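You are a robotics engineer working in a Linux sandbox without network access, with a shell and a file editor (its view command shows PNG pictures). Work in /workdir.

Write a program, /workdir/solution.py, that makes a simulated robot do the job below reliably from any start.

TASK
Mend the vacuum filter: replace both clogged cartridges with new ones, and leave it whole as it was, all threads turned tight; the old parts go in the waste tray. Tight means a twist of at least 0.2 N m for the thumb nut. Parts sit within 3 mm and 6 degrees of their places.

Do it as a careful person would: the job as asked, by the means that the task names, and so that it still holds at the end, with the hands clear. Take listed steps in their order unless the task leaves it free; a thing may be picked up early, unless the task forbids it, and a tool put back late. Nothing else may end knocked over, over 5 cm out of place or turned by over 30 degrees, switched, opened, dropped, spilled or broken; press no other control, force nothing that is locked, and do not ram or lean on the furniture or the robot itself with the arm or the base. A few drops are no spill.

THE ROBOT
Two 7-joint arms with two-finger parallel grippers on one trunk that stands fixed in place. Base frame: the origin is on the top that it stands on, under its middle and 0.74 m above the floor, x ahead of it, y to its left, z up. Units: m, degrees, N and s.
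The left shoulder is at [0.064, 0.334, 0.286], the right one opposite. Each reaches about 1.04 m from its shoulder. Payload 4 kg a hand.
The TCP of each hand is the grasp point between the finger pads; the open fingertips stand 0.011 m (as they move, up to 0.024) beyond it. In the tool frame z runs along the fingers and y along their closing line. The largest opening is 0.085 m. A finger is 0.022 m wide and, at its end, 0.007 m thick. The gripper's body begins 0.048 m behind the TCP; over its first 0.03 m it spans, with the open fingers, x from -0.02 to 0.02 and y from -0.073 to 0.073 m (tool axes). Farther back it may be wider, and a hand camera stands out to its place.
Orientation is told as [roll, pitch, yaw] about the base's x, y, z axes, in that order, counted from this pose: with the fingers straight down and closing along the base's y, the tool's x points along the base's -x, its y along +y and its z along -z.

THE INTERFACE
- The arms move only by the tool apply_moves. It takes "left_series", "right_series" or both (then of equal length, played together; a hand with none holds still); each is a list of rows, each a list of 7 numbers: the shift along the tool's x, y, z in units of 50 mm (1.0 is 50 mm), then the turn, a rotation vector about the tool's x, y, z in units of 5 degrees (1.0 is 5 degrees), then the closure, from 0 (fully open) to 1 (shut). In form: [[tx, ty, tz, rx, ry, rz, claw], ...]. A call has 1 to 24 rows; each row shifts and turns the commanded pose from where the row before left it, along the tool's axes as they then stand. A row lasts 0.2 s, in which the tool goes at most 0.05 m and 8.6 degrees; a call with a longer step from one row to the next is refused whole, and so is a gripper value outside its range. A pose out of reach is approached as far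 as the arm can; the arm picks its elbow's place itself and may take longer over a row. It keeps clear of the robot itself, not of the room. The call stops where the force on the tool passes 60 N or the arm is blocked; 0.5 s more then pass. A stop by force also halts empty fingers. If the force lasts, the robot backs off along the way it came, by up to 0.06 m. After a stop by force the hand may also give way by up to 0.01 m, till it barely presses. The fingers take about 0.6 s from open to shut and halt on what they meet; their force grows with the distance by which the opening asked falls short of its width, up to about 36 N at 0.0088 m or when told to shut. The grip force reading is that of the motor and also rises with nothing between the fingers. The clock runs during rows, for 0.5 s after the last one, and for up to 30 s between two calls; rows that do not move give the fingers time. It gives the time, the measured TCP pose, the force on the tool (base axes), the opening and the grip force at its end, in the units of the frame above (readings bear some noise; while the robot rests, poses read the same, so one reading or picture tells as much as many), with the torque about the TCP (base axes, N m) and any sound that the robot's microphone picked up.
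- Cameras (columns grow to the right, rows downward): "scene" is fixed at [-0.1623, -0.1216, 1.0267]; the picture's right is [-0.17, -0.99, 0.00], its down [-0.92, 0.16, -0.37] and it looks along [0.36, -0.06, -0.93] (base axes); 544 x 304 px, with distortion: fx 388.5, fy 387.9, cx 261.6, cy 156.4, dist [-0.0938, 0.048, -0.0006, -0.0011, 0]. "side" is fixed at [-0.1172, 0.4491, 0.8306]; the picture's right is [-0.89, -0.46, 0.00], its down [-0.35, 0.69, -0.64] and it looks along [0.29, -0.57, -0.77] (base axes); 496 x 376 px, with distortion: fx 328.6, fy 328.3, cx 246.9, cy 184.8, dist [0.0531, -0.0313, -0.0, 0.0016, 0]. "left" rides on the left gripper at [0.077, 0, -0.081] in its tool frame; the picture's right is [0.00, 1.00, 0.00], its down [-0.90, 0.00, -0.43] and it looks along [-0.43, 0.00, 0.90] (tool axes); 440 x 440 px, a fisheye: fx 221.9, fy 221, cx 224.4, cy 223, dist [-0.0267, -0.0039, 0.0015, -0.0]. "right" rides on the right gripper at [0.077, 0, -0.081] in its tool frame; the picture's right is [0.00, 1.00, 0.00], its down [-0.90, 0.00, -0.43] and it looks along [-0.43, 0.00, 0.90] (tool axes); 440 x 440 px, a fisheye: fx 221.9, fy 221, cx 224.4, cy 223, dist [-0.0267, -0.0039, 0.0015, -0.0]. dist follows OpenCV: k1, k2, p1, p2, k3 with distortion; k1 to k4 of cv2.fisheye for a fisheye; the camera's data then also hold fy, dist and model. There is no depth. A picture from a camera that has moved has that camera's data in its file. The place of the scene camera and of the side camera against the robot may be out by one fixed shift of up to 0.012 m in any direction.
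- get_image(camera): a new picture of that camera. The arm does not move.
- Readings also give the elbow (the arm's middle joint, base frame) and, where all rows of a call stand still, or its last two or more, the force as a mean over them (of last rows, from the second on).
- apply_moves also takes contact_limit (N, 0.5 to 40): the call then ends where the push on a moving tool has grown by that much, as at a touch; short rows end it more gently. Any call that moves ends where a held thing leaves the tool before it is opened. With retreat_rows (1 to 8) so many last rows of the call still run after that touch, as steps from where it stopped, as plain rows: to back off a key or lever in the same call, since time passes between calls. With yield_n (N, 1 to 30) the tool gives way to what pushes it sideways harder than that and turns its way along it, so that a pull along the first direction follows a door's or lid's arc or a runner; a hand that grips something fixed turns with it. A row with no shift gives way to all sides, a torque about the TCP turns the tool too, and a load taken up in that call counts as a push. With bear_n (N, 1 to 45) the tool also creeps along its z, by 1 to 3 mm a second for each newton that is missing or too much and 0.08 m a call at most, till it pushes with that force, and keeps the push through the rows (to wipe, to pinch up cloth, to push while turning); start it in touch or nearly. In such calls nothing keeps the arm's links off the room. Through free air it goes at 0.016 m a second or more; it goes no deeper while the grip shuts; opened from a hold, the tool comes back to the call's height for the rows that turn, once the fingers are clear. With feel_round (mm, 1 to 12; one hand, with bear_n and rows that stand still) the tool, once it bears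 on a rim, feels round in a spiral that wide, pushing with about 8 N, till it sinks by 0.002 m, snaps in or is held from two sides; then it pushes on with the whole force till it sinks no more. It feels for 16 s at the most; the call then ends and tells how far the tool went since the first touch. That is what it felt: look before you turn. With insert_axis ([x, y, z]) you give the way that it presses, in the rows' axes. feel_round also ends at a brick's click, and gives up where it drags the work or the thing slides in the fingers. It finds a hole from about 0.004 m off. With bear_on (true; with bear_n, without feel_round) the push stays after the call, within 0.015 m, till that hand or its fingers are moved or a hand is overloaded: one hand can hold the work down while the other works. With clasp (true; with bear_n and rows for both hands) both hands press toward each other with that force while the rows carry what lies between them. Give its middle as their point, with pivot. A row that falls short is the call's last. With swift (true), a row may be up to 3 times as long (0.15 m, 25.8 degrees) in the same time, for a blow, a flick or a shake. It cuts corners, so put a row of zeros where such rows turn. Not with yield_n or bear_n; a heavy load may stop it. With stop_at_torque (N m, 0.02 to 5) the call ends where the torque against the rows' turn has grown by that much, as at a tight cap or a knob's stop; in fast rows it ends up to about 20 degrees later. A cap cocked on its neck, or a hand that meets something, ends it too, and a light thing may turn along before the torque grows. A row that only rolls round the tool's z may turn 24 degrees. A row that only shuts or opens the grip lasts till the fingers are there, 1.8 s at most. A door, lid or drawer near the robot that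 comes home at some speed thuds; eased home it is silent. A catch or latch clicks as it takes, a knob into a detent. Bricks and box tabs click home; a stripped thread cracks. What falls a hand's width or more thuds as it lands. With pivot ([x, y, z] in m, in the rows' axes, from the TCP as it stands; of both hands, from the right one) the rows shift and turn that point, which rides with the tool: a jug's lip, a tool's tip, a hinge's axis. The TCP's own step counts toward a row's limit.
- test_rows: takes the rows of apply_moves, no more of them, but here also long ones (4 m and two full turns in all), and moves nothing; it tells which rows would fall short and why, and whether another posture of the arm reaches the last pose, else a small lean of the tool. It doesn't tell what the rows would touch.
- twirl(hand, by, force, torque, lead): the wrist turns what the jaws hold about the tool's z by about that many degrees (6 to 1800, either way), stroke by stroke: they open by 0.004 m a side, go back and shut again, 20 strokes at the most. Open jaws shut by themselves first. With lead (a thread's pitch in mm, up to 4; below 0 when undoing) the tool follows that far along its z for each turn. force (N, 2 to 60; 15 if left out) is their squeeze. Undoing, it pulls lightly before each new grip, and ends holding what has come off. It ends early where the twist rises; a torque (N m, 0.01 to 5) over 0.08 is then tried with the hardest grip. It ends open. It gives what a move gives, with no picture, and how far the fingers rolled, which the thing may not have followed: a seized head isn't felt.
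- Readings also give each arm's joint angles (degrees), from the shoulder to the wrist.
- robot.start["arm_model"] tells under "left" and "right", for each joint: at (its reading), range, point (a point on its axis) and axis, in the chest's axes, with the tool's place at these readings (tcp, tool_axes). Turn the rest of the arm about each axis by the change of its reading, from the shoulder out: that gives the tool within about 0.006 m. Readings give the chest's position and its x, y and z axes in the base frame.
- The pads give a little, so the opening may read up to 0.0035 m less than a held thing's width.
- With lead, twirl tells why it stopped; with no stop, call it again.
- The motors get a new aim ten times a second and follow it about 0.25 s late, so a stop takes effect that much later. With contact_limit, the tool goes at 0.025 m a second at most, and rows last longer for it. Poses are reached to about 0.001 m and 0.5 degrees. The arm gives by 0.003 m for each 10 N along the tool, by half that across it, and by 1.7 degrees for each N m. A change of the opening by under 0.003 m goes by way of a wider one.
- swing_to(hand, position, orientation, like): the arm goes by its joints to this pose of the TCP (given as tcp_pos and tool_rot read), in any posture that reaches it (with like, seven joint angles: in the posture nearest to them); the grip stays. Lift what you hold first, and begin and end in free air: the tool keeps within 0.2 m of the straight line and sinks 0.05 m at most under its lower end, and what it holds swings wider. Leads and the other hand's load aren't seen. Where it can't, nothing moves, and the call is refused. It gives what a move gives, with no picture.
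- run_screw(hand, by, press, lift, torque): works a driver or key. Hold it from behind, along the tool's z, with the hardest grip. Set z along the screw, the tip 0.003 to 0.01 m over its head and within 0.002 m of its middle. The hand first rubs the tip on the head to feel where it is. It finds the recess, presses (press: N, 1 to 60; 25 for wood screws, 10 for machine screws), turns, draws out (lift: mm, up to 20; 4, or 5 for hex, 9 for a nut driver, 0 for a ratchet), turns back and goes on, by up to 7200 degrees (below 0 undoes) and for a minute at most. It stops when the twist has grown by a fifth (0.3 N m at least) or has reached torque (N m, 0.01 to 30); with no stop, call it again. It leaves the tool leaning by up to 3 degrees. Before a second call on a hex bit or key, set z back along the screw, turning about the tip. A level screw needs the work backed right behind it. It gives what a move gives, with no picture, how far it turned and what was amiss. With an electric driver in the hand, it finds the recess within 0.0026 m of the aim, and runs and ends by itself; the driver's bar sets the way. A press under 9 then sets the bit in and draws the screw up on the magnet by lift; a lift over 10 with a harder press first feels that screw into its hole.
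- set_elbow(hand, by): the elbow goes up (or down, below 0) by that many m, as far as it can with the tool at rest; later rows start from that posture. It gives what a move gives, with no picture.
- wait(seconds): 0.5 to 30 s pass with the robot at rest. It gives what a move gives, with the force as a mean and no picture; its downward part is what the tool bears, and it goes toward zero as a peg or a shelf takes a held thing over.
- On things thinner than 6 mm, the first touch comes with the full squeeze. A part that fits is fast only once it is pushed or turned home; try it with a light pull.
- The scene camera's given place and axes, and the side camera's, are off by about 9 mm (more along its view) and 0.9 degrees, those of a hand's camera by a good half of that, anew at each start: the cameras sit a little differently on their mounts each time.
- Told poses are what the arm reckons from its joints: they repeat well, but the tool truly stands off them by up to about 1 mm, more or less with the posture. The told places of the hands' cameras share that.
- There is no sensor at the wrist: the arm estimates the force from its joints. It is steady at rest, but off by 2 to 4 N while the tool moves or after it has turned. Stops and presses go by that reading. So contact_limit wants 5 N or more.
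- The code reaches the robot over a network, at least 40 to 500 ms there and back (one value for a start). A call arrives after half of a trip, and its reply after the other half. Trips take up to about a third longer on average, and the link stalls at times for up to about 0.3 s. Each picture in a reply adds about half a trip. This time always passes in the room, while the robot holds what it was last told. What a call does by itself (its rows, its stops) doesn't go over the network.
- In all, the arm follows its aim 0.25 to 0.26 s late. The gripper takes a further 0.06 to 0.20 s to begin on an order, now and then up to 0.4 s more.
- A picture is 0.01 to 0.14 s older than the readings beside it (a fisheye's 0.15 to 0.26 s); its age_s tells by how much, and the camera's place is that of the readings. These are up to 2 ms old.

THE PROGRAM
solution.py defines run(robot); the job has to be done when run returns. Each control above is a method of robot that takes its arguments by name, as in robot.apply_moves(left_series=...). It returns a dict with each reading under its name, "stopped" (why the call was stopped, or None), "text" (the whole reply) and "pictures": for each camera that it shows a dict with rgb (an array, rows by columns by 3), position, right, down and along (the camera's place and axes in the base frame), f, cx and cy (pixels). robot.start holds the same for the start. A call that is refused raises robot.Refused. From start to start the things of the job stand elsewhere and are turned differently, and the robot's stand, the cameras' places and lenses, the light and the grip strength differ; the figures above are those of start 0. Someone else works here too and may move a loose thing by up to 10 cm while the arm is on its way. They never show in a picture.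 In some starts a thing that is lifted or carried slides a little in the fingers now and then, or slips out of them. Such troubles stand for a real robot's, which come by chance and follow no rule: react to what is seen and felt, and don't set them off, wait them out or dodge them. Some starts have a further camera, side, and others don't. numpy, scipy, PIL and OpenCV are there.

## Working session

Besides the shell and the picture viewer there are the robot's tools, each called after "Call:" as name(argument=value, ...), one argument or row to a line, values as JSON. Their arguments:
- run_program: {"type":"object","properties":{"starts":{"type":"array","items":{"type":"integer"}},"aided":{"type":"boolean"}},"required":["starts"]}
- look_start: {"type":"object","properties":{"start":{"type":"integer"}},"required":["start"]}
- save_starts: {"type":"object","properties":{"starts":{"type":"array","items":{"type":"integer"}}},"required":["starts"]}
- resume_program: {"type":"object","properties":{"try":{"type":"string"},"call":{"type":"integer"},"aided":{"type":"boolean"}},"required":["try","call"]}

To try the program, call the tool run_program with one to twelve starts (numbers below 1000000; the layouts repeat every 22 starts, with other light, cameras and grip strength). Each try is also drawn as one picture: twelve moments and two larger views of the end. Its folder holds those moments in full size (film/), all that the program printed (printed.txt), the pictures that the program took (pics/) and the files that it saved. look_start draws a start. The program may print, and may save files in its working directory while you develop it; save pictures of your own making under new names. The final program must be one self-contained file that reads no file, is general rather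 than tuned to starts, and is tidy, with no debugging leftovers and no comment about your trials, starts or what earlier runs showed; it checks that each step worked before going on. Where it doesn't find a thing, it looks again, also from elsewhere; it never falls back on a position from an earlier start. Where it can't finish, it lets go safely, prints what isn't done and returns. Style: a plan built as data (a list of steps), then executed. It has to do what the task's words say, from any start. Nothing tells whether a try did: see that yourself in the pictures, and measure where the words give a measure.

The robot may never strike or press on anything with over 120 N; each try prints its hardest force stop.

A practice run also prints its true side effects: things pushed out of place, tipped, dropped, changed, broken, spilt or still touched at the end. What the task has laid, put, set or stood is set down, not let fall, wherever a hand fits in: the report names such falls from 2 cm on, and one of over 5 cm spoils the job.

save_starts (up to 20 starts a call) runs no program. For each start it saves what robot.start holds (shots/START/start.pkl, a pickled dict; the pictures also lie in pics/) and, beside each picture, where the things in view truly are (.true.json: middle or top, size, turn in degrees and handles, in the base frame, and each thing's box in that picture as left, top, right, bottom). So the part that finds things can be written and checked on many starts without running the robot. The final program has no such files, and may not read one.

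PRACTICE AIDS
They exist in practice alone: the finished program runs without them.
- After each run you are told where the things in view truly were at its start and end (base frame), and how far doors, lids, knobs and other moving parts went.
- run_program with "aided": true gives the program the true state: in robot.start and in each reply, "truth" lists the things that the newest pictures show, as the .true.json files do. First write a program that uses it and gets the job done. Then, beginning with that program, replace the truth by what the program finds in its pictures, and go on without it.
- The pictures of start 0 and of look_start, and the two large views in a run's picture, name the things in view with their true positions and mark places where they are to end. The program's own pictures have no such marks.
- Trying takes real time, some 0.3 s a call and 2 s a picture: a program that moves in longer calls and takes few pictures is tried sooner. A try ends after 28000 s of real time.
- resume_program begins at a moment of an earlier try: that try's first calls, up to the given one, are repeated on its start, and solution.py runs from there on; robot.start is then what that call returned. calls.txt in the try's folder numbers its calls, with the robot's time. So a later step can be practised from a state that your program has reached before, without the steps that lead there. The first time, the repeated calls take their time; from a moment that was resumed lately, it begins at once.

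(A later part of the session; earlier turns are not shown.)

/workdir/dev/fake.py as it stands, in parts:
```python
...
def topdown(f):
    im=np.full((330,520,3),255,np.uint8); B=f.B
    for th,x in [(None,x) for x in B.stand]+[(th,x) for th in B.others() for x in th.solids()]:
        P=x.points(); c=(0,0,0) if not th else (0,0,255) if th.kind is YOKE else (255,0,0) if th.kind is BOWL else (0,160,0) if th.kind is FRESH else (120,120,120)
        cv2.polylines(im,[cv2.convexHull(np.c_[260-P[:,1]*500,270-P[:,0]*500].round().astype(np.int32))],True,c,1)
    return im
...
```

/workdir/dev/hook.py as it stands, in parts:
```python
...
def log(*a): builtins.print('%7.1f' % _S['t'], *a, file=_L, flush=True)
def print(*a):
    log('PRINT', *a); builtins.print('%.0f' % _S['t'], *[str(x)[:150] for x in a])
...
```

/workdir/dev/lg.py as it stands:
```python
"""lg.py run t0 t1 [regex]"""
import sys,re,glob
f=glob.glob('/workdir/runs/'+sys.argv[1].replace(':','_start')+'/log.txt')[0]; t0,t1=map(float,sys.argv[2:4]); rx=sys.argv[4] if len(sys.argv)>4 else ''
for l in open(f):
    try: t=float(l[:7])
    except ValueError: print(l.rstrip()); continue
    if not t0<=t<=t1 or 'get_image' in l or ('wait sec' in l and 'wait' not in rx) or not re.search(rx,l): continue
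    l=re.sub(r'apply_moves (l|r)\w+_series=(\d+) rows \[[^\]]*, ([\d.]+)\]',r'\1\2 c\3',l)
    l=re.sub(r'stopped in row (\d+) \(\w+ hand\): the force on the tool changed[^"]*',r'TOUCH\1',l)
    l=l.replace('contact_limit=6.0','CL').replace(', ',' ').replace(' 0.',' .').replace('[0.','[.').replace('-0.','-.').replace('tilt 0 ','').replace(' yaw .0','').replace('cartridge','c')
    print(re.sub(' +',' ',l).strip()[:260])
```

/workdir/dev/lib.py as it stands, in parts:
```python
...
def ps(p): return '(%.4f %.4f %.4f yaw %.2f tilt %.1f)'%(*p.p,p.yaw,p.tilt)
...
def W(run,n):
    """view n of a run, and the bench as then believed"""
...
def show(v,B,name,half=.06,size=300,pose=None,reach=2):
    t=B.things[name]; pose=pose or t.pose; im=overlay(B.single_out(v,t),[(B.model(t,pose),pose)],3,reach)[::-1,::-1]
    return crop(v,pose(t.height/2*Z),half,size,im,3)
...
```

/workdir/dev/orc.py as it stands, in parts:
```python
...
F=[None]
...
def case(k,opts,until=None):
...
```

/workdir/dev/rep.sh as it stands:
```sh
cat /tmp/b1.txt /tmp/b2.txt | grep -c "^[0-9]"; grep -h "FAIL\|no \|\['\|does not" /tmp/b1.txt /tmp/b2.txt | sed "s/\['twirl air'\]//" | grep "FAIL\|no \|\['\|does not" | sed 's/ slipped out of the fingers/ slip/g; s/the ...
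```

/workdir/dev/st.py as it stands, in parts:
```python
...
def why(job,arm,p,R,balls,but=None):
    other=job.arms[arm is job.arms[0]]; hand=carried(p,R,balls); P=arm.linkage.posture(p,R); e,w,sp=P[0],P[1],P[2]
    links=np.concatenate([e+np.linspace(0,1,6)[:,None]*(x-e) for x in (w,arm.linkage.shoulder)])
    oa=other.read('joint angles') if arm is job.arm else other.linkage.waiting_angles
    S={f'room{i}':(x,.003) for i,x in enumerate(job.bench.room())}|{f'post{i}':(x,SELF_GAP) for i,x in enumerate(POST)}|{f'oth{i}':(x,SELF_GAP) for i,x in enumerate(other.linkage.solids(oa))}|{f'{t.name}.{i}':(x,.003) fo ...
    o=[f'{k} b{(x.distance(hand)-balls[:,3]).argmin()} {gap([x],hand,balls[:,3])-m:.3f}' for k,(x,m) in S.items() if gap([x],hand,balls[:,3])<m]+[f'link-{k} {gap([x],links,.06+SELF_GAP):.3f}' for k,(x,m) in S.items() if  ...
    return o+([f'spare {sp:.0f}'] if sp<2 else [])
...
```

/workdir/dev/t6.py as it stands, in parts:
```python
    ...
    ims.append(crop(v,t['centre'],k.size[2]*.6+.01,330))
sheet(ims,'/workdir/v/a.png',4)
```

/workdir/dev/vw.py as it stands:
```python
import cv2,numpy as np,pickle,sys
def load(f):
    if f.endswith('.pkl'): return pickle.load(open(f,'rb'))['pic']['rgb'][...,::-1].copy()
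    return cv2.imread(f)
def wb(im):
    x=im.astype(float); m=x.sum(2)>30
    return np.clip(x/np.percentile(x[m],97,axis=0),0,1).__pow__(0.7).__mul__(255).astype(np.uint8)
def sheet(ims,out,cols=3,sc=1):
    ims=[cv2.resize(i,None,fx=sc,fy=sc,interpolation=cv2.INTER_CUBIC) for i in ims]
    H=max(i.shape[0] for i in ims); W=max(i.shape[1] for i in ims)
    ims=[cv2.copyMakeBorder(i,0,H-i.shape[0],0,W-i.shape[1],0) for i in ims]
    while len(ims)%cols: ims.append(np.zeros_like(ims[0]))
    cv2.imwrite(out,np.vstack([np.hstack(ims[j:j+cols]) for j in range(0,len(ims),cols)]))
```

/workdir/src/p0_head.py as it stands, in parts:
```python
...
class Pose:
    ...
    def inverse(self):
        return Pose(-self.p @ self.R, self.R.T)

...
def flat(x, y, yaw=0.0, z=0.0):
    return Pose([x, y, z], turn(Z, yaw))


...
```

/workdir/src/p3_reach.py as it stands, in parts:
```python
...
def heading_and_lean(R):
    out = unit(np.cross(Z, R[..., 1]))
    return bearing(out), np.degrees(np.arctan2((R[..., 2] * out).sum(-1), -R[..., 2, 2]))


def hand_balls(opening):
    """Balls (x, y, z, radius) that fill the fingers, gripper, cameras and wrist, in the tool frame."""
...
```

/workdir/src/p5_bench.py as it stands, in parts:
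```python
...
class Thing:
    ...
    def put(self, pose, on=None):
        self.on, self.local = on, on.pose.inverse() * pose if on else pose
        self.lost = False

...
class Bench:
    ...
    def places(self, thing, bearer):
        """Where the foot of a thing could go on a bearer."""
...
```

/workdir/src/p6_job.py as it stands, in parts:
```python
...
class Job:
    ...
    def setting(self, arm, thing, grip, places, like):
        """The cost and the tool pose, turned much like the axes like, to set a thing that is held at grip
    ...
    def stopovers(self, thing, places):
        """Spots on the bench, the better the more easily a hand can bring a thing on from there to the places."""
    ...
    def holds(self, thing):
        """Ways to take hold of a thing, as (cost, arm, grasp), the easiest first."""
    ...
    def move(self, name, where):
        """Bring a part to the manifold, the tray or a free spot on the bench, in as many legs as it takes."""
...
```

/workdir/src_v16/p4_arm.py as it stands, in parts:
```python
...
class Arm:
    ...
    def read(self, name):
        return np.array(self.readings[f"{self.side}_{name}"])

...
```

Call:
run_program(
  starts=[117,121,122,123,124,125,126,127,128,129,130,131],
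  aided=true,
)

```text
start 117: the program ran to its end; ended at 1772 s after 956 calls; force stops 0; side effects: none; picture: runs/026_start117/film.png
truly, at the start (base frame, m): filter manifold middle [0.173, -0.049, 0.058], turned -67.0 degrees; new cartridge middle [0.14, -0.27, 0.028], turned -101.0 degrees; filter bowl middle [0.156, -0.01, 0.064], turned -67.0 degrees; new cartridge middle [0.155, -0.334, 0.028], turned -74.0 degrees; filter bowl middle [0.189, -0.088, 0.064], turned -67.0 degrees; filter yoke middle [0.173, -0.049, 0.104], turned -67.0 degrees; thumb nut middle [0.136, 0.037, 0.119], turned -67.0 degrees; thumb nut middle [0.209, -0.136, 0.119], turned -67.0 degrees; clogged cartridge middle [0.156, -0.01, 0.063], turned -67.0 degrees; clogged cartridge middle [0.189, -0.088, 0.063], turned -67.0 degrees; waste tray top [0.217, 0.232, 0.004], turned -84.0 degrees; leaflet middle [0.41, -0.049, 0.133], turned -89.0 degrees; waste tray middle [0.217, 0.232, 0.015], turned -84.0 degrees
truly, at the end (base frame, m): filter manifold middle [0.17, -0.048, 0.058], turned -67.0 degrees; new cartridge middle [0.154, -0.01, 0.063], turned 154.0 degrees; filter bowl middle [0.154, -0.01, 0.064], turned -111.0 degrees; new cartridge middle [0.187, -0.087, 0.063], turned -149.0 degrees; filter bowl middle [0.187, -0.087, 0.064], turned -52.0 degrees; filter yoke middle [0.17, -0.048, 0.104], turned -67.0 degrees; thumb nut middle [0.133, 0.038, 0.119], turned 0.0 degrees; thumb nut middle [0.207, -0.135, 0.119], turned 148.0 degrees; clogged cartridge middle [0.212, 0.27, 0.032], turned -97.0 degrees; clogged cartridge middle [0.219, 0.191, 0.032], turned -97.0 degrees; waste tray top [0.217, 0.232, 0.004], turned -84.0 degrees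; leaflet middle [0.41, -0.049, 0.133], turned -89.0 degrees
truly, parts that move: door lever turns from 0 (shut) to 40 (open) degrees: -0 at the start, -0 to -0 on the way, -0 at the end
945 fit the second new cartridge: new cartridge 2 has been moved
1673 nut 2 is tight: 0.41 N m
1758 nut 1 is tight: 0.48 N m
1772 The filter is mended. [] 81 views

start 121: the program ran to its end; ended at 1555 s after 924 calls; force stops 0; side effects: none; picture: runs/026_start121/film.png
truly, at the start (base frame, m): filter manifold middle [0.194, 0.139, 0.058], turned -99.0 degrees; new cartridge middle [0.168, -0.141, 0.028], turned -108.0 degrees; filter bowl middle [0.201, 0.181, 0.064], turned -99.0 degrees; new cartridge middle [0.073, -0.224, 0.028], turned -82.0 degrees; filter bowl middle [0.188, 0.098, 0.064], turned -99.0 degrees; filter yoke middle [0.194, 0.139, 0.104], turned -99.0 degrees; thumb nut middle [0.209, 0.232, 0.119], turned -99.0 degrees; thumb nut middle [0.18, 0.047, 0.119], turned -99.0 degrees; clogged cartridge middle [0.201, 0.181, 0.063], turned -99.0 degrees; clogged cartridge middle [0.188, 0.098, 0.063], turned -99.0 degrees; waste tray top [0.21, 0.423, 0.004], turned -72.0 degrees; leaflet middle [0.413, 0.145, 0.133], turned -92.0 degrees; door lever middle [0.464, 0.861, 0.281], turned to -0.0 degrees (shut 0.0, open 40.0); waste tray middle [0.21, 0.423, 0.015], turned -72.0 degrees
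truly, at the end (base frame, m): filter manifold middle [0.187, 0.135, 0.058], turned -101.0 degrees; new cartridge middle [0.179, 0.095, 0.063], turned -64.0 degrees; filter bowl middle [0.195, 0.177, 0.064], turned 94.0 degrees; new cartridge middle [0.195, 0.177, 0.063], turned -98.0 degrees; filter bowl middle [0.179, 0.094, 0.064], turned -100.0 degrees; filter yoke middle [0.187, 0.135, 0.104], turned -101.0 degrees; thumb nut middle [0.205, 0.228, 0.119], turned -158.0 degrees; thumb nut middle [0.169, 0.043, 0.119], turned 36.0 degrees; clogged cartridge middle [0.196, 0.462, 0.032], turned -101.0 degrees; clogged cartridge middle [0.222, 0.387, 0.032], turned 124.0 degrees; waste tray top [0.21, 0.423, 0.004], turned -72.0 degrees; leaflet middle [0.413, 0.145, 0.133], turned -92.0 degrees
truly, parts that move: door lever turns from 0 (shut) to 40 (open) degrees: -0 at the start, -0 to -0 on the way, -0 at the end; brown mailer left inner wall turns from 90 (shut) to 0 (open) degrees: 0 at the start, 0 to 0 on the way, 0 at the end; brown mailer left lid wing turns from 90 (shut) to 0 (open) degrees: 0 at the start, 0 to 0 on the way, 0 at the end; brown mailer left outer wall turns from 90 (shut) to 0 (open) degrees: -0 at the start, -0 to -0 on the way, -0 at the end; brown mailer left wall top turns from 90 (shut) to 0 (open) degrees: -0 at the start, -0 to -0 on the way, -0 at the end; brown mailer left back ear turns from 90 (shut) to 0 (open) degrees: 0 at the start, 0 to 0 on the way, 0 at the end
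641 put the first clogged cartridge in the tray: tray has been moved
1472 nut 2 is tight: 0.60 N m
1546 nut 1 is tight: 0.61 N m
1555 The filter is mended. [] 75 views

start 122: the program ran to its end; ended at 1593 s after 958 calls; force stops 0; side effects: none; picture: runs/026_start122/film.png
truly, at the start (base frame, m): filter manifold middle [0.181, 0.138, 0.058], turned -99.0 degrees; new cartridge middle [0.08, -0.079, 0.028], turned -122.0 degrees; filter bowl middle [0.187, 0.18, 0.064], turned -99.0 degrees; new cartridge middle [0.191, -0.091, 0.028], turned -93.0 degrees; filter bowl middle [0.174, 0.097, 0.064], turned -99.0 degrees; filter yoke middle [0.181, 0.138, 0.104], turned -99.0 degrees; thumb nut middle [0.195, 0.231, 0.119], turned -99.0 degrees; thumb nut middle [0.166, 0.046, 0.119], turned -99.0 degrees; clogged cartridge middle [0.187, 0.18, 0.063], turned -99.0 degrees; clogged cartridge middle [0.174, 0.097, 0.063], turned -99.0 degrees; waste tray top [0.224, 0.423, 0.004], turned -53.0 degrees; leaflet middle [0.415, 0.082, 0.133], turned -90.0 degrees; door lever middle [0.464, 0.861, 0.281], turned to -0.0 degrees (shut 0.0, open 40.0); waste tray middle [0.224, 0.423, 0.015], turned -53.0 degrees
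truly, at the end (base frame, m): filter manifold middle [0.179, 0.139, 0.058], turned -99.0 degrees; new cartridge middle [0.171, 0.097, 0.063], turned -137.0 degrees; filter bowl middle [0.185, 0.18, 0.064], turned -84.0 degrees; new cartridge middle [0.185, 0.18, 0.063], turned -93.0 degrees; filter bowl middle [0.172, 0.098, 0.064], turned -99.0 degrees; filter yoke middle [0.178, 0.139, 0.104], turned -99.0 degrees; thumb nut middle [0.194, 0.231, 0.119], turned -137.0 degrees; thumb nut middle [0.163, 0.046, 0.119], turned 174.0 degrees; clogged cartridge middle [0.2, 0.454, 0.032], turned -10.0 degrees; clogged cartridge middle [0.247, 0.392, 0.032], turned 95.0 degrees; waste tray top [0.224, 0.423, 0.004], turned -53.0 degrees; leaflet middle [0.415, 0.082, 0.133], turned -90.0 degrees
truly, parts that move: door lever turns from 0 (shut) to 40 (open) degrees: -0 at the start, -0 to -0 on the way, -0 at the end
1503 nut 2 is tight: 0.45 N m
1584 nut 1 is tight: 0.51 N m
1593 The filter is mended. [] 74 views

start 123: the program ran to its end; ended at 1890 s after 978 calls; force stops 0; side effects: none; picture: runs/026_start123/film.png
truly, at the start (base frame, m): filter manifold middle [0.172, 0.088, 0.058], turned -76.0 degrees; new cartridge middle [0.039, -0.103, 0.028], turned -87.0 degrees; filter bowl middle [0.162, 0.129, 0.064], turned -76.0 degrees; new cartridge middle [0.124, -0.145, 0.028], turned -116.0 degrees; filter bowl middle [0.182, 0.047, 0.064], turned -76.0 degrees; filter yoke middle [0.172, 0.088, 0.104], turned -76.0 degrees; thumb nut middle [0.149, 0.179, 0.119], turned -76.0 degrees; thumb nut middle [0.195, -0.003, 0.119], turned -76.0 degrees; clogged cartridge middle [0.162, 0.129, 0.063], turned -76.0 degrees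; clogged cartridge middle [0.182, 0.047, 0.063], turned -76.0 degrees; waste tray top [0.204, 0.343, 0.004], turned -96.0 degrees; leaflet middle [0.408, 0.174, 0.133], turned -87.0 degrees; door lever middle [0.464, 0.862, 0.281], turned to -0.0 degrees (shut 0.0, open 40.0); waste tray middle [0.204, 0.343, 0.015], turned -96.0 degrees
truly, at the end (base frame, m): filter manifold middle [0.168, 0.088, 0.058], turned -80.0 degrees; new cartridge middle [0.176, 0.047, 0.063], turned -91.0 degrees; filter bowl middle [0.161, 0.13, 0.064], turned -65.0 degrees; new cartridge middle [0.161, 0.13, 0.063], turned -120.0 degrees; filter bowl middle [0.176, 0.047, 0.064], turned -96.0 degrees; filter yoke middle [0.168, 0.088, 0.104], turned -80.0 degrees; thumb nut middle [0.152, 0.181, 0.119], turned -110.0 degrees; thumb nut middle [0.185, -0.004, 0.119], turned 18.0 degrees; clogged cartridge middle [0.2, 0.306, 0.032], turned -106.0 degrees; clogged cartridge middle [0.207, 0.382, 0.032], turned 58.0 degrees; waste tray top [0.204, 0.344, 0.004], turned -96.0 degrees
truly, parts that move: door lever turns from 0 (shut) to 40 (open) degrees: -0 at the start, -0 to -0 on the way, -0 at the end; brown mailer left lid wing turns from 90 (shut) to 0 (open) degrees: 0 at the start, 0 to 0 on the way, 0 at the end; brown mailer left inner wall turns from 90 (shut) to 0 (open) degrees: 0 at the start, 0 to 0 on the way, 0 at the end; brown mailer left wall top turns from 90 (shut) to 0 (open) degrees: -0 at the start, -0 to -0 on the way, -0 at the end; brown mailer left outer wall turns from 90 (shut) to 0 (open) degrees: -0 at the start, -0 to -0 on the way, -0 at the end; brown mailer left back ear turns from 90 (shut) to 0 (open) degrees: 0 at the start, 0 to 0 on the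 way, 0 at the end
1754 nut 2 is tight: 0.55 N m
1876 nut 1 is tight: 0.36 N m
1889 The filter is mended. [] 74 views

start 124: the program ran to its end; ended at 1900 s after 1034 calls; force stops 0; side effects: none; picture: runs/026_start124/film.png
truly, at the start (base frame, m): filter manifold middle [0.183, 0.132, 0.058], turned -64.0 degrees; new cartridge middle [0.027, -0.101, 0.028], turned -114.0 degrees; filter bowl middle [0.165, 0.17, 0.064], turned -64.0 degrees; new cartridge middle [0.117, -0.235, 0.028], turned -109.0 degrees; filter bowl middle [0.202, 0.094, 0.064], turned -64.0 degrees; filter yoke middle [0.183, 0.132, 0.104], turned -64.0 degrees; thumb nut middle [0.142, 0.217, 0.119], turned -64.0 degrees; thumb nut middle [0.224, 0.047, 0.119], turned -64.0 degrees; clogged cartridge middle [0.165, 0.17, 0.063], turned -64.0 degrees; clogged cartridge middle [0.202, 0.094, 0.063], turned -64.0 degrees; waste tray top [0.21, 0.426, 0.004], turned -95.0 degrees; leaflet middle [0.407, 0.235, 0.133], turned -88.0 degrees; waste tray middle [0.21, 0.426, 0.015], turned -95.0 degrees; door lever middle [0.464, 0.861, 0.281], turned to -0.0 degrees (shut 0.0, open 40.0)
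truly, at the end (base frame, m): filter manifold middle [0.184, 0.13, 0.058], turned -63.0 degrees; new cartridge middle [0.202, 0.092, 0.063], turned -111.0 degrees; filter bowl middle [0.164, 0.167, 0.064], turned -63.0 degrees; new cartridge middle [0.165, 0.167, 0.063], turned -106.0 degrees; filter bowl middle [0.202, 0.092, 0.064], turned -64.0 degrees; filter yoke middle [0.184, 0.129, 0.104], turned -63.0 degrees; thumb nut middle [0.142, 0.213, 0.119], turned -107.0 degrees; thumb nut middle [0.226, 0.046, 0.119], turned 130.0 degrees; clogged cartridge middle [0.212, 0.467, 0.032], turned -94.0 degrees; clogged cartridge middle [0.205, 0.379, 0.032], turned -80.0 degrees; waste tray top [0.21, 0.426, 0.004], turned -95.0 degrees; leaflet middle [0.407, 0.235, 0.133], turned -88.0 degrees
truly, parts that move: door lever turns from 0 (shut) to 40 (open) degrees: -0 at the start, -0 to -0 on the way, -0 at the end; brown mailer left inner wall turns from 90 (shut) to 0 (open) degrees: 0 at the start, 0 to 0 on the way, 0 at the end; brown mailer left outer wall turns from 90 (shut) to 0 (open) degrees: -0 at the start, -0 to -0 on the way, -0 at the end; brown mailer left back ear turns from 90 (shut) to 0 (open) degrees: 0 at the start, 0 to 0 on the way, 0 at the end; brown mailer left lid wing turns from 90 (shut) to 0 (open) degrees: 0 at the start, 0 to 0 on the way, 0 at the end
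1791 nut 2 is tight: 0.61 N m
1882 nut 1 is tight: 0.52 N m
1899 The filter is mended. [] 74 views

start 125: the program ran to its end; ended at 1598 s after 874 calls; force stops 0; side effects: none; picture: runs/026_start125/film.png
truly, at the start (base frame, m): filter manifold middle [0.193, 0.012, 0.058], turned -60.0 degrees; new cartridge middle [0.161, -0.248, 0.028], turned -63.0 degrees; filter bowl middle [0.172, 0.048, 0.064], turned -60.0 degrees; new cartridge middle [0.029, -0.178, 0.028], turned -60.0 degrees; filter bowl middle [0.214, -0.025, 0.064], turned -60.0 degrees; filter yoke middle [0.193, 0.012, 0.104], turned -60.0 degrees; thumb nut middle [0.146, 0.093, 0.119], turned -60.0 degrees; thumb nut middle [0.24, -0.07, 0.119], turned -60.0 degrees; clogged cartridge middle [0.172, 0.048, 0.063], turned -60.0 degrees; clogged cartridge middle [0.214, -0.025, 0.063], turned -60.0 degrees; waste tray top [0.201, 0.296, 0.004], turned -77.0 degrees; leaflet middle [0.415, -0.008, 0.133], turned -90.0 degrees; waste tray middle [0.201, 0.296, 0.015], turned -77.0 degrees
truly, at the end (base frame, m): filter manifold middle [0.193, 0.012, 0.058], turned -61.0 degrees; new cartridge middle [0.172, 0.049, 0.063], turned -94.0 degrees; filter bowl middle [0.172, 0.049, 0.064], turned -61.0 degrees; new cartridge middle [0.213, -0.024, 0.063], turned -134.0 degrees; filter bowl middle [0.213, -0.024, 0.064], turned 0.0 degrees; filter yoke middle [0.192, 0.013, 0.104], turned -61.0 degrees; thumb nut middle [0.146, 0.094, 0.119], turned 84.0 degrees; thumb nut middle [0.239, -0.069, 0.119], turned -170.0 degrees; clogged cartridge middle [0.189, 0.337, 0.032], turned -75.0 degrees; clogged cartridge middle [0.209, 0.255, 0.032], turned -105.0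 degrees; waste tray top [0.201, 0.297, 0.004], turned -77.0 degrees; leaflet middle [0.415, -0.008, 0.133], turned -90.0 degrees
truly, parts that move: door lever turns from 0 (shut) to 40 (open) degrees: -0 at the start, -0 to -0 on the way, -0 at the end; brown mailer left inner wall turns from 90 (shut) to 0 (open) degrees: 0 at the start, 0 to 0 on the way, 0 at the end; brown mailer left wall top turns from 90 (shut) to 0 (open) degrees: -0 at the start, -0 to -0 on the way, -0 at the end
1496 nut 2 is tight: 0.36 N m
1582 nut 1 is tight: 0.61 N m
1598 The filter is mended. [] 70 views

start 126: the program ran to its end; ended at 1671 s after 907 calls; force stops 0; side effects: none; picture: runs/026_start126/film.png
truly, at the start (base frame, m): filter manifold middle [0.189, -0.08, 0.058], turned -68.0 degrees; new cartridge middle [0.014, -0.175, 0.028], turned -73.0 degrees; filter bowl middle [0.173, -0.041, 0.064], turned -68.0 degrees; new cartridge middle [0.184, -0.368, 0.028], turned -121.0 degrees; filter bowl middle [0.204, -0.119, 0.064], turned -68.0 degrees; filter yoke middle [0.189, -0.08, 0.104], turned -68.0 degrees; thumb nut middle [0.154, 0.007, 0.119], turned -68.0 degrees; thumb nut middle [0.223, -0.168, 0.119], turned -68.0 degrees; clogged cartridge middle [0.173, -0.041, 0.063], turned -68.0 degrees; clogged cartridge middle [0.204, -0.119, 0.063], turned -68.0 degrees; waste tray top [0.189, 0.202, 0.004], turned -103.0 degrees; leaflet middle [0.398, -0.144, 0.133], turned -91.0 degrees
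truly, at the end (base frame, m): filter manifold middle [0.187, -0.08, 0.058], turned -68.0 degrees; new cartridge middle [0.203, -0.119, 0.063], turned -132.0 degrees; filter bowl middle [0.172, -0.041, 0.064], turned -68.0 degrees; new cartridge middle [0.172, -0.042, 0.063], turned 164.0 degrees; filter bowl middle [0.203, -0.12, 0.064], turned -69.0 degrees; filter yoke middle [0.187, -0.081, 0.104], turned -68.0 degrees; thumb nut middle [0.153, 0.007, 0.119], turned 7.0 degrees; thumb nut middle [0.222, -0.168, 0.119], turned 14.0 degrees; clogged cartridge middle [0.199, 0.241, 0.032], turned -84.0 degrees; clogged cartridge middle [0.182, 0.164, 0.032], turned -69.0 degrees; waste tray top [0.189, 0.202, 0.004], turned -103.0 degrees; leaflet middle [0.398, -0.144, 0.133], turned -91.0 degrees
1580 nut 2 is tight: 0.38 N m
1657 nut 1 is tight: 0.69 N m
1671 The filter is mended. [] 74 views

start 127: the program ran to its end; ended at 1682 s after 946 calls; force stops 0; side effects: none; picture: runs/026_start127/film.png
truly, at the start (base frame, m): filter manifold middle [0.162, -0.076, 0.058], turned -92.0 degrees; new cartridge middle [-0.009, -0.18, 0.028], turned -66.0 degrees; filter bowl middle [0.163, -0.034, 0.064], turned -92.0 degrees; new cartridge middle [0.157, -0.349, 0.028], turned -122.0 degrees; filter bowl middle [0.161, -0.118, 0.064], turned -92.0 degrees; filter yoke middle [0.162, -0.076, 0.104], turned -92.0 degrees; thumb nut middle [0.164, 0.018, 0.119], turned -92.0 degrees; thumb nut middle [0.159, -0.17, 0.119], turned -92.0 degrees; clogged cartridge middle [0.163, -0.034, 0.063], turned -92.0 degrees; clogged cartridge middle [0.161, -0.118, 0.063], turned -92.0 degrees; waste tray top [0.312, 0.187, 0.004], turned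 -66.0 degrees; leaflet middle [0.379, -0.15, 0.133], turned -98.0 degrees; waste tray middle [0.312, 0.187, 0.015], turned -66.0 degrees
truly, at the end (base frame, m): filter manifold middle [0.16, -0.077, 0.058], turned -93.0 degrees; new cartridge middle [0.162, -0.035, 0.063], turned -52.0 degrees; filter bowl middle [0.162, -0.035, 0.064], turned -169.0 degrees; new cartridge middle [0.157, -0.119, 0.063], turned -46.0 degrees; filter bowl middle [0.158, -0.119, 0.064], turned -33.0 degrees; filter yoke middle [0.159, -0.076, 0.104], turned -93.0 degrees; thumb nut middle [0.165, 0.017, 0.119], turned -29.0 degrees; thumb nut middle [0.154, -0.171, 0.119], turned 66.0 degrees; clogged cartridge middle [0.327, 0.151, 0.032], turned -92.0 degrees; clogged cartridge middle [0.292, 0.224, 0.032], turned -48.0 degrees; waste tray top [0.312, 0.187, 0.004], turned -66.0 degrees; waste tray middle [0.312, 0.187, 0.015], turned -66.0 degrees
truly, parts that move: door lever turns from 0 (shut) to 40 (open) degrees: -0 at the start, -0 to -0 on the way, -0 at the end
1545 nut 2 is tight: 0.76 N m
1674 nut 1 is tight: 0.42 N m
1682 The filter is mended. [] 74 views

start 128: the program ran to its end; ended at 1810 s after 950 calls; force stops 0; side effects: none; picture: runs/026_start128/film.png
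truly, at the start (base frame, m): filter manifold middle [0.175, 0.089, 0.058], turned -80.0 degrees; new cartridge middle [0.181, -0.142, 0.028], turned -79.0 degrees; filter bowl middle [0.167, 0.13, 0.064], turned -80.0 degrees; new cartridge middle [-0.014, -0.109, 0.028], turned -126.0 degrees; filter bowl middle [0.182, 0.048, 0.064], turned -80.0 degrees; filter yoke middle [0.175, 0.089, 0.104], turned -80.0 degrees; thumb nut middle [0.158, 0.182, 0.119], turned -80.0 degrees; thumb nut middle [0.191, -0.004, 0.119], turned -80.0 degrees; clogged cartridge middle [0.167, 0.13, 0.063], turned -80.0 degrees; clogged cartridge middle [0.182, 0.048, 0.063], turned -80.0 degrees; waste tray top [0.268, 0.417, 0.004], turned -87.0 degrees; leaflet middle [0.416, 0.065, 0.133], turned -90.0 degrees; door lever middle [0.464, 0.861, 0.281], turned to -0.0 degrees (shut 0.0, open 40.0); waste tray middle [0.268, 0.417, 0.015], turned -87.0 degrees
truly, at the end (base frame, m): filter manifold middle [0.172, 0.087, 0.058], turned -79.0 degrees; new cartridge middle [0.164, 0.129, 0.063], turned -91.0 degrees; filter bowl middle [0.164, 0.128, 0.064], turned -33.0 degrees; new cartridge middle [0.18, 0.046, 0.063], turned -126.0 degrees; filter bowl middle [0.18, 0.046, 0.064], turned -169.0 degrees; filter yoke middle [0.172, 0.088, 0.104], turned -79.0 degrees; thumb nut middle [0.154, 0.179, 0.119], turned -84.0 degrees; thumb nut middle [0.19, -0.005, 0.119], turned 115.0 degrees; clogged cartridge middle [0.266, 0.456, 0.032], turned -125.0 degrees; clogged cartridge middle [0.268, 0.38, 0.032], turned 129.0 degrees; waste tray top [0.268, 0.417, 0.004], turned -87.0 degrees; leaflet middle [0.416, 0.065, 0.133], turned -90.0 degrees
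truly, parts that move: door lever turns from 0 (shut) to 40 (open) degrees: -0 at the start, -0 to -0 on the way, -0 at the end; brown mailer left lid wing turns from 90 (shut) to 0 (open) degrees: 0 at the start, 0 to 0 on the way, 0 at the end
1680 nut 2 is tight: 0.52 N m
1798 nut 1 is tight: 0.41 N m
1809 The filter is mended. [] 74 views

start 129: the program ran to its end; ended at 1896 s after 958 calls; force stops 0; side effects: none; picture: runs/026_start129/film.png
truly, at the start (base frame, m): filter manifold middle [0.18, 0.136, 0.058], turned -116.0 degrees; new cartridge middle [0.148, -0.109, 0.028], turned -55.0 degrees; filter bowl middle [0.198, 0.174, 0.064], turned -116.0 degrees; new cartridge middle [0.056, -0.169, 0.028], turned -88.0 degrees; filter bowl middle [0.161, 0.099, 0.064], turned -116.0 degrees; filter yoke middle [0.18, 0.136, 0.104], turned -116.0 degrees; thumb nut middle [0.221, 0.221, 0.119], turned -116.0 degrees; thumb nut middle [0.138, 0.052, 0.119], turned -116.0 degrees; clogged cartridge middle [0.198, 0.174, 0.063], turned -116.0 degrees; clogged cartridge middle [0.161, 0.099, 0.063], turned -116.0 degrees; waste tray top [0.228, 0.427, 0.004], turned -77.0 degrees; leaflet middle [0.412, 0.086, 0.133], turned -88.0 degrees; door lever middle [0.464, 0.861, 0.281], turned to -0.0 degrees (shut 0.0, open 40.0); waste tray middle [0.228, 0.427, 0.015], turned -77.0 degrees
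truly, at the end (base frame, m): filter manifold middle [0.181, 0.135, 0.058], turned -116.0 degrees; new cartridge middle [0.162, 0.098, 0.063], turned -24.0 degrees; filter bowl middle [0.199, 0.173, 0.064], turned -162.0 degrees; new cartridge middle [0.199, 0.172, 0.063], turned 122.0 degrees; filter bowl middle [0.162, 0.097, 0.064], turned -132.0 degrees; filter yoke middle [0.18, 0.135, 0.104], turned -117.0 degrees; thumb nut middle [0.223, 0.219, 0.119], turned 15.0 degrees; thumb nut middle [0.139, 0.051, 0.119], turned 28.0 degrees; clogged cartridge middle [0.219, 0.468, 0.032], turned -33.0 degrees; clogged cartridge middle [0.237, 0.389, 0.032], turned 108.0 degrees; waste tray top [0.228, 0.428, 0.004], turned -77.0 degrees; leaflet middle [0.413, 0.088, 0.133], turned -88.0 degrees
truly, parts that move: door lever turns from 0 (shut) to 40 (open) degrees: -0 at the start, -0 to -0 on the way, -0 at the end; brown mailer left inner wall turns from 90 (shut) to 0 (open) degrees: 0 at the start, 0 to 0 on the way, 0 at the end; brown mailer left outer wall turns from 90 (shut) to 0 (open) degrees: -0 at the start, -0 to -0 on the way, -0 at the end; brown mailer left back ear turns from 90 (shut) to 0 (open) degrees: 0 at the start, 0 to 0 on the way, 0 at the end; brown mailer left lid wing turns from 90 (shut) to 0 (open) degrees: 0 at the start, 0 to 0 on the way, 0 at the end; brown mailer left wall top turns from 90 (shut) to 0 (open) degrees: -0 at the start, -0 to -0 on the way, -0 at the end
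276 unscrew the first thumb nut: nut 1 slipped out of the fingers
749 put the first clogged cartridge in the tray: tray has been moved
1779 nut 2 is tight: 0.48 N m
1880 nut 1 is tight: 0.40 N m
1896 The filter is mended. [] 78 views

start 130: the program ran to its end; ended at 2287 s after 1158 calls; force stops 0; side effects: none; picture: runs/026_start130/film.png
truly, at the start (base frame, m): filter manifold middle [0.146, -0.093, 0.058], turned -85.0 degrees; new cartridge middle [-0.056, -0.219, 0.028], turned -125.0 degrees; filter bowl middle [0.142, -0.051, 0.064], turned -85.0 degrees; new cartridge middle [-0.064, -0.303, 0.028], turned -103.0 degrees; filter bowl middle [0.15, -0.134, 0.064], turned -85.0 degrees; filter yoke middle [0.146, -0.093, 0.104], turned -85.0 degrees; thumb nut middle [0.137, 0.001, 0.119], turned -85.0 degrees; thumb nut middle [0.155, -0.186, 0.119], turned -85.0 degrees; clogged cartridge middle [0.142, -0.051, 0.063], turned -85.0 degrees; clogged cartridge middle [0.15, -0.134, 0.063], turned -85.0 degrees; waste tray top [0.126, 0.165, 0.004], turned -111.0 degrees; leaflet middle [0.324, -0.17, 0.133], turned -89.0 degrees; waste tray middle [0.126, 0.165, 0.015], turned -111.0 degrees
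truly, at the end (base frame, m): filter manifold middle [0.143, -0.087, 0.058], turned -88.0 degrees; new cartridge middle [0.141, -0.045, 0.063], turned 158.0 degrees; filter bowl middle [0.141, -0.045, 0.064], turned -88.0 degrees; new cartridge middle [0.144, -0.129, 0.063], turned -30.0 degrees; filter bowl middle [0.144, -0.129, 0.064], turned -13.0 degrees; filter yoke middle [0.142, -0.087, 0.104], turned -88.0 degrees; thumb nut middle [0.139, 0.007, 0.119], turned -27.0 degrees; thumb nut middle [0.146, -0.181, 0.119], turned -70.0 degrees; clogged cartridge middle [0.14, 0.203, 0.032], turned -160.0 degrees; clogged cartridge middle [0.112, 0.129, 0.032], turned -86.0 degrees; waste tray top [0.126, 0.165, 0.004], turned -111.0 degrees; waste tray middle [0.126, 0.165, 0.015], turned -111.0 degrees; leaflet middle [0.324, -0.17, 0.133], turned -89.0 degrees
truly, parts that move: door lever turns from 0 (shut) to 40 (open) degrees: -0 at the start, -0 to -0 on the way, -0 at the end
2120 nut 2 is tight: 0.40 N m
2277 nut 1 is tight: 0.46 N m
2287 The filter is mended. [] 80 views

start 131: the program ran to its end; ended at 1973 s after 984 calls; force stops 0; side effects: none; picture: runs/026_start131/film.png
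truly, at the start (base frame, m): filter manifold middle [0.164, 0.101, 0.058], turned -98.0 degrees; new cartridge middle [0.161, -0.107, 0.028], turned -65.0 degrees; filter bowl middle [0.17, 0.143, 0.064], turned -98.0 degrees; new cartridge middle [0.06, -0.096, 0.028], turned -60.0 degrees; filter bowl middle [0.158, 0.06, 0.064], turned -98.0 degrees; filter yoke middle [0.164, 0.101, 0.104], turned -98.0 degrees; thumb nut middle [0.177, 0.194, 0.119], turned -98.0 degrees; thumb nut middle [0.15, 0.008, 0.119], turned -98.0 degrees; clogged cartridge middle [0.17, 0.143, 0.063], turned -98.0 degrees; clogged cartridge middle [0.158, 0.06, 0.063], turned -98.0 degrees; waste tray top [0.237, 0.389, 0.004], turned -122.0 degrees; leaflet middle [0.411, 0.055, 0.133], turned -88.0 degrees; door lever middle [0.464, 0.861, 0.281], turned to -0.0 degrees (shut 0.0, open 40.0); waste tray middle [0.237, 0.389, 0.015], turned -122.0 degrees
truly, at the end (base frame, m): filter manifold middle [0.163, 0.101, 0.058], turned -102.0 degrees; new cartridge middle [0.172, 0.142, 0.063], turned -47.0 degrees; filter bowl middle [0.172, 0.142, 0.064], turned -102.0 degrees; new cartridge middle [0.154, 0.06, 0.063], turned -92.0 degrees; filter bowl middle [0.154, 0.06, 0.064], turned -12.0 degrees; filter yoke middle [0.163, 0.101, 0.104], turned -102.0 degrees; thumb nut middle [0.182, 0.193, 0.119], turned -96.0 degrees; thumb nut middle [0.144, 0.009, 0.119], turned 16.0 degrees; clogged cartridge middle [0.258, 0.423, 0.032], turned -145.0 degrees; clogged cartridge middle [0.217, 0.356, 0.032], turned 35.0 degrees; waste tray top [0.237, 0.389, 0.004], turned -122.0 degrees; leaflet middle [0.411, 0.055, 0.133], turned -88.0 degrees
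truly, parts that move: door lever turns from 0 (shut) to 40 (open) degrees: -0 at the start, -0 to -0 on the way, -0 at the end; brown mailer left lid wing turns from 90 (shut) to 0 (open) degrees: 0 at the start, 0 to 0 on the way, 0 at the end; brown mailer left inner wall turns from 90 (shut) to 0 (open) degrees: 0 at the start, 0 to 0 on the way, 0 at the end; brown mailer left wall top turns from 90 (shut) to 0 (open) degrees: -0 at the start, -0 to -0 on the way, -0 at the end; brown mailer left outer wall turns from 90 (shut) to 0 (open) degrees: -0 at the start, -0 to -0 on the way, -0 at the end; brown mailer left back ear turns from 90 (shut) to 0 (open) degrees: 0 at the start, 0 to 0 on the way, 0 at the end; brown mailer left front ear turns from 90 (shut) to 0 (open) degrees: -0 at the start, -0 to -0 on the way, -0 at the end
1853 nut 2 is tight: 0.36 N m
1962 nut 1 is tight: 0.41 N m
1972 The filter is mended. [] 74 views
```

```bash
cd /workdir/dev; sh rep.sh; python3 - <<'E'
import pickle,glob
last=None
for f in sorted(glob.glob('/workdir/runs/026_start129/v*.pkl')):
    d=pickle.load(open(f,'rb')); c=[t['centre'] for t in d['st']['truth'] if t['name']=='leaflet']
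    if c and c!=last: print(f[-8:],d['st']['t'],c); last=c
E
python3 lg.py 026:129 262 400 'VIEW|DETECT|PRINT|TOUCH|twirl' | cut -c1-160
```

```text
193
224 OK takes 18 sim 2009 cpu 35 [dropped new c 1 [-0.044 -0.301 0.019] 90 ]; new c 1 slip; 3x NOHAND new c 1; [moved bowl 1 to [0.466 0.221] ]; bowl 1 mv 
282 OK takes 19 sim 1946 cpu 149 [dropped nut 2 [0.246 0.168 0.009] 180 ]; nut 2 slip; [moved nut 2 to [0.256 0.381] ]; nut 2 mv; tray mv; nut 2 mv; miss nut 2 ['hand-nut 2@take/take_up/open_to']
287 OK takes 15 sim 1631 cpu 25 new c 1 mv; [moved yoke to [0.092 0.167] ]; yoke mv; NOHAND yoke; [slid nut 2 ] 
332 OK takes 16 sim 1877 cpu 35 tray mv; [moved nut 2 to [0.3 0.318] ]; nut 2 mv; NOHAND nut 2 
346 OK takes 19 sim 1938 cpu 37 [dropped bowl 2 [0.278 0.105 0.028] 90 ]; bowl 2 slip; 5x NOHAND bowl 2; [moved new c 2 to [ 0.179 -0.375] ]; new c 2 mv 
355 FAIL@19 takes 13 sim 1151 cpu 48 [dropped yoke [0.034 0.238 0.006] 0 ]; yoke slip; NOHAND yoke; the right hand has no free way; NOHAND yoke; [moved yoke to [0.077 0.267] ]; yoke mv; 7x NOHAND yoke 
376 OK takes 17 sim 1984 cpu 29 [slid yoke ]; [moved new c 1 to [-0.064 -0.064] ]; new c 1 mv; 2x NOHAND new c 1 
394 FAIL@19 takes 12 sim 1132 cpu 25 [moved yoke to [0.371 0.306] ]; yoke mv; 11x NOHAND yoke 
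v001.pkl 20.5 [[0.412, 0.086, 0.133]]
v050.pkl 1038.2 [[0.413, 0.088, 0.133]]
266.3 #109 twirl hand=left by=-170.0 lead=-1.0 force=30 -> [.1368 .0512 .1494] [.1 -.1 124.9] [.4 1.1 -.6] [.02 -.01 -.11] .0261 ['fingers rolled: -170.0' 'stro
275.5 PRINT unscrew the first thumb nut: nut 1 slipped out of the fingers
285.0 VIEW 10 left
285.0 DETECT nut 1 True at [ .291 -.1684 .009 ] ERR [ . -.4 -. ] ttilt 0
299.1 VIEW 11 left
303.6 VIEW 12 left
303.6 DETECT nut 1 False
303.6 DETECT nut 1 False
322.0 VIEW 13 left
336.2 VIEW 14 left
375.0 VIEW 15 right
379.7 VIEW 16 right
```

```bash
cd /workdir/dev; python3 lg.py 026:129 1005 1040 '' | grep -v measure | cut -c1-215 | tail -22; python3 lg.py 026:129 298 304 'nut'; cat > /tmp/d7.py <<'E'
import sys; sys.path.insert(0,'/workdir/dev')
from orc import *
from st import why
job=case(394,dict(slip=.3,jit=.02),19); B=job.bench; t=B.things['yoke']; 
try: job.move('yoke','manifold')
except Mishap as e: print(e)
print(ps(t.pose)); cv2.imwrite('/workdir/v/a.png',topdown(F[0])); pl=job.stopovers(t,B.places(t,B.manifold))
for c,a,g in job.holds(t)[:6]:
    s,P=job.setting(a,t,g.inverse()*t.pose,pl,g.R); print('%.1f'%c,a.side,np.round(heading_and_lean(g.R)),why(job,a,g.p,g.R,hand_balls(t.gape),t),'%.1f'%s)
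E
python3 /tmp/d7.py; python3 - <<'E'
import sys; sys.path.insert(0,'/workdir/dev')
from lib import *
ims=[cv2.imread('/workdir/v/a.png')]
for n in (10,11,12):
    v,B=W('026:129',n); 
    if n==10: B.things['nut 1'].put(flat(.291,-.168))
    ims.append(show(v,B,'nut 1',.05,330))
cv2.imwrite('/workdir/v/a.png',np.hstack(ims))
E
```

```text
1005.1 #498 r1 c0.29 -> [.3883 -.1777 .1009] [.1 .1 75.4] [-1.2 1.4 .6] [-.09 -.33 -.1] .0601
1006.1 #499 r1 c0.29 -> [.3884 -.1777 .1009] [.1 .1 74.9] [-1.6 1.9 .9] [-.04 -.47 -.16] .0601
1007.4 VIEW 49 right
1008.8 #502 r1 c0.29 -> [.3889 -.1765 .101] [.1 .1 74.9] [-1.1 3.0 .1] [-.35 -.39 -.05] .0601
1012.4 #503 r14 c0.29 CL -> [.389 -.1762 .0451] [-.2 -.2 74.8] [-2.4 -1.8 .2] [.48 -.54 -.01] .0601
1014.5 #504 r2 c1.0 -> [.3893 -.1765 .0452] [-.4 -.1 74.9] [-2.2 -1.3 1.2] [.38 -.43 -.21] .0378
1017.5 #505 r11 c1.0 -> [.3897 -.1775 .2005] [-.4 -.1 74.9] [-1.9 -2.6 .7] [.41 -.24 -.2] .0378
1018.9 #506 swing_to hand=right position=[.3693343228726253 -.1399233992975547 .24133211512755096] orientation=[-.3575220941884322 -.09992954167638046 82.63155609932215] like=[31.71722288806397 11.442020072651513 .0
1020.7 #507 swing_to hand=right position=[.32383810533821256 -.05659788747234332 .25032926796950283] orientation=[-.26341377628463447 -.09995981654059442 114.04007081086807] like=[46.04610906639027 13.03553066119817
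1024.5 #508 swing_to hand=right position=[.27337800578485083 .0334949730923793 .2502006451167681] orientation=[-.16051978766932243 -.09983819781341731 -176.99543682433585] like=[59.47870863204608 18.39326096922651 .
1028.6 #509 swing_to hand=right position=[.24190316895106284 .09045441272614768 .25011793033820445] orientation=[-.09434598075085401 -.09959403245428237 -108.03062743571284] like=[66.56434745279289 23.14287543445616
1032.8 #510 swing_to hand=right position=[.2184151474690228 .1354551340651371 .24140068568433115] orientation=[-.0429744501170743 -.09950520106346718 -39.06569649582165] like=[71.26838104658643 27.835838150744685 .0
1037.0 #511 swing_to hand=right position=[.19819478396365844 .1740387197851254 .20000000000000004] orientation=[3.1805546814635168e-15 -.10000243698390276 29.8993018573115] like=[74.72291672410486 33.81971143336806 
1038.2 VIEW 50 right
299.1 measure nut 1 match .86 seen 1.00 d .3 at [ .2907 -.1684 .009 ] ERR [-.3 -.4 . ] ttilt 0
299.1 measure nut 1 match .86 seen 1.00 d .3 at [ .2907 -.1684 .009 ] ERR [-.3 -.4 . ] ttilt 0
303.6 measure nut 1 match .42 seen 1.00 d 1.6 at [ .2902 -.1699 .009 ] ERR [-.8 -1.9 -. ] ttilt 0
303.6 measure nut 1 match .42 seen 1.00 d 1.6 at [ .2902 -.1699 .009 ] ERR [-.8 -1.9 -. ] ttilt 0
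303.6 DETECT nut 1 False
303.6 DETECT nut 1 False
[moved yoke to [0.371 0.306] ]
yoke has been moved
(0.3717 0.3071 0.0000 yaw -90.65 tilt 0.0)
1938.7 right [89. 40.] ['room1 b5 -0.023', 'link-room1 -0.017', 'link-leaflet.1 -0.010'] 5.5
1938.9 right [-91. -40.] ['room1 b12 -0.023', 'link-room1 -0.017', 'link-leaflet.1 -0.010'] 10.9
1939.5 left [89. 40.] ['room1 b5 -0.023', 'link-room1 -0.017', 'link-leaflet.1 -0.010', 'spare -5'] 1585.6
1939.5 left [-91. -40.] ['room1 b12 -0.023', 'link-room1 -0.017', 'link-leaflet.1 -0.010'] 7.9
1943.3 right [89. 30.] ['room1 b5 -0.024', 'link-room1 -0.018'] 7.0
1943.5 right [-91. -30.] ['room1 b12 -0.024', 'link-room1 -0.018'] 7.0
```

View /workdir/v/a.png

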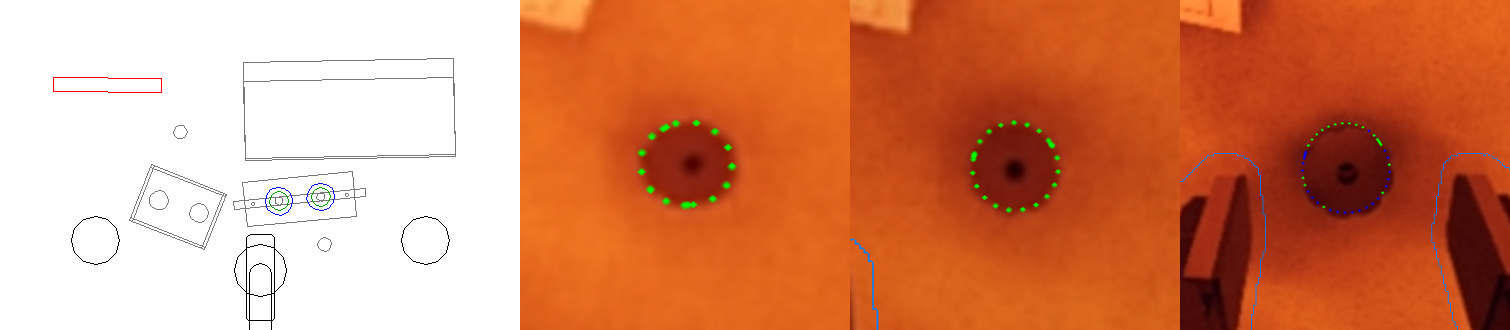

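```bash
cd /workdir/dev; python3 - <<'E'
import pickle,glob,re,numpy as np
for f in sorted(glob.glob('/workdir/runs/026_start129/v04[4-9].pkl')):
    d=pickle.load(open(f,'rb')); print(f[-8:],d['st']['t'],[t['centre'] for t in d['st']['truth'] if t['name']=='leaflet'],d['h'],d['st'][d['h']+'_tcp_pos'],d['st'][d['h']+'_tool_rot'],d['state']['things']['leaflet']['local'][0].round(4))
import collections
E=[]
for r in sorted(glob.glob('/workdir/runs/02[0-6]_start*/')):
    fs=sorted(glob.glob(r+'v*.pkl'))
    if not fs: continue
    T=[t for f in (fs[0],fs[1],fs[-3],fs[-2],fs[-1]) for t in pickle.load(open(f,'rb'))['st']['truth'] if t['name']=='leaflet']
    d=pickle.load(open(fs[len(fs)//2],'rb')); p,R=d['state']['things']['leaflet']['local']
    E.append([*(p[:2]-T[0]['centre'][:2])*1e3,np.degrees(np.arctan2(R[1,0],R[0,0]))-T[0]['yaw'],1e3*np.linalg.norm(np.subtract(T[0]['centre'],T[-1]['centre']))])
E=np.array(E); print(len(E)); print(E.T.round(0).astype(int))
M=collections.defaultdict(list)
for r in sorted(glob.glob('/workdir/runs/02[0-6]_start*/log.txt')):
    L=open(r).read().split('\n')
    for a,b in zip(L,L[1:]):
        m=re.search(r'measure (\w+).* match ([\d.]+) seen ([\d.]+)',a)
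        if m and 'measure' not in b and float(m[3])>.6 and m[1] in('nut','bowl','new','old','yoke'): M[m[1]].append(float(m[2]))
for k,v in M.items(): print(k,len(v),np.sort(v)[:30])
E
```

```text
v044.pkl 924.9 [[0.412, 0.086, 0.133]] left [0.058, -0.1701, 0.2002] [-0.1, 0.0, -150.0] [0.4034 0.0901 0.    ]
v045.pkl 928.3 [[0.412, 0.086, 0.133]] left [0.0559, -0.1692, 0.101] [-0.1, 0.0, -150.0] [0.4034 0.0901 0.    ]
v046.pkl 952.4 [[0.412, 0.086, 0.133]] left [0.3878, -0.1758, 0.2] [0.0, -0.3, 105.1] [0.4034 0.0901 0.    ]
v047.pkl 966.9 [[0.412, 0.086, 0.133]] left [0.3882, -0.1759, 0.1256] [0.0, -0.3, 105.1] [0.4034 0.0901 0.    ]
v048.pkl 1001.9 [[0.412, 0.086, 0.133]] right [0.3883, -0.1763, 0.2002] [0.0, 0.0, 74.8] [0.4034 0.0901 0.    ]
v049.pkl 1007.4 [[0.412, 0.086, 0.133]] right [0.3884, -0.1777, 0.1009] [0.1, 0.1, 74.9] [0.4034 0.0901 0.    ]
36
[[ 0 -4  4 -1  6 -5 -2 -3  9 -1  2 -4  4 -4  8 -4  3  1  1 -8 -1  2 -2 -4
  -1  2  7 -3 -4  4 -2  2 -1 -9 -8  2]
 [-1  4 -3  7 -4 -1 -5 -4  3 -3 -3  8 -1 -2  2  7 -6  5 -1  5 -7  9  4 -1
   3  2  4 -1 -6 -1 -3 -3  6  4 -1 -1]
 [ 0 -1  0  0  0  1  0  0  0  0  0  0 -1  0  0  0  0  0 -1  0  0  0  1  0
   1  0  0  0  0  0  0  0  0  0  0  0]
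 [ 0  0  0  0  0  0  0  0  0  0  0 15  0  0  0  0  0  0  0  0  0  0  0  0
   0  0  0  0  0  0  0  0  0  2  0  0]]
nut 348 [0.   0.   0.42 0.48 0.49 0.49 0.49 0.49 0.5  0.5  0.51 0.53 0.54 0.56
 0.56 0.56 0.57 0.58 0.58 0.59 0.59 0.59 0.59 0.59 0.6  0.6  0.6  0.6
 0.61 0.61]
yoke 113 [0.58 0.61 0.63 0.66 0.74 0.75 0.77 0.77 0.77 0.77 0.77 0.77 0.79 0.79
 0.81 0.81 0.81 0.83 0.83 0.83 0.84 0.88 0.88 0.89 0.9  0.91 0.91 0.92
 0.93 0.93]
bowl 285 [0.   0.   0.   0.   0.03 0.08 0.12 0.15 0.28 0.31 0.32 0.32 0.34 0.35
 0.36 0.38 0.39 0.4  0.41 0.42 0.42 0.46 0.47 0.48 0.48 0.49 0.49 0.51
 0.51 0.52]
old 70 [0.88 0.9  0.92 0.92 0.94 0.94 0.95 0.95 0.96 0.96 0.97 0.97 0.97 0.97
 0.97 0.97 0.97 0.98 0.98 0.98 0.98 0.98 0.98 0.98 0.98 0.99 0.99 0.99
 0.99 0.99]
new 311 [0.   0.   0.   0.   0.   0.   0.06 0.06 0.13 0.13 0.14 0.16 0.16 0.21
 0.61 0.63 0.63 0.65 0.66 0.66 0.66 0.66 0.67 0.68 0.68 0.68 0.7  0.7
 0.7  0.7 ]
```

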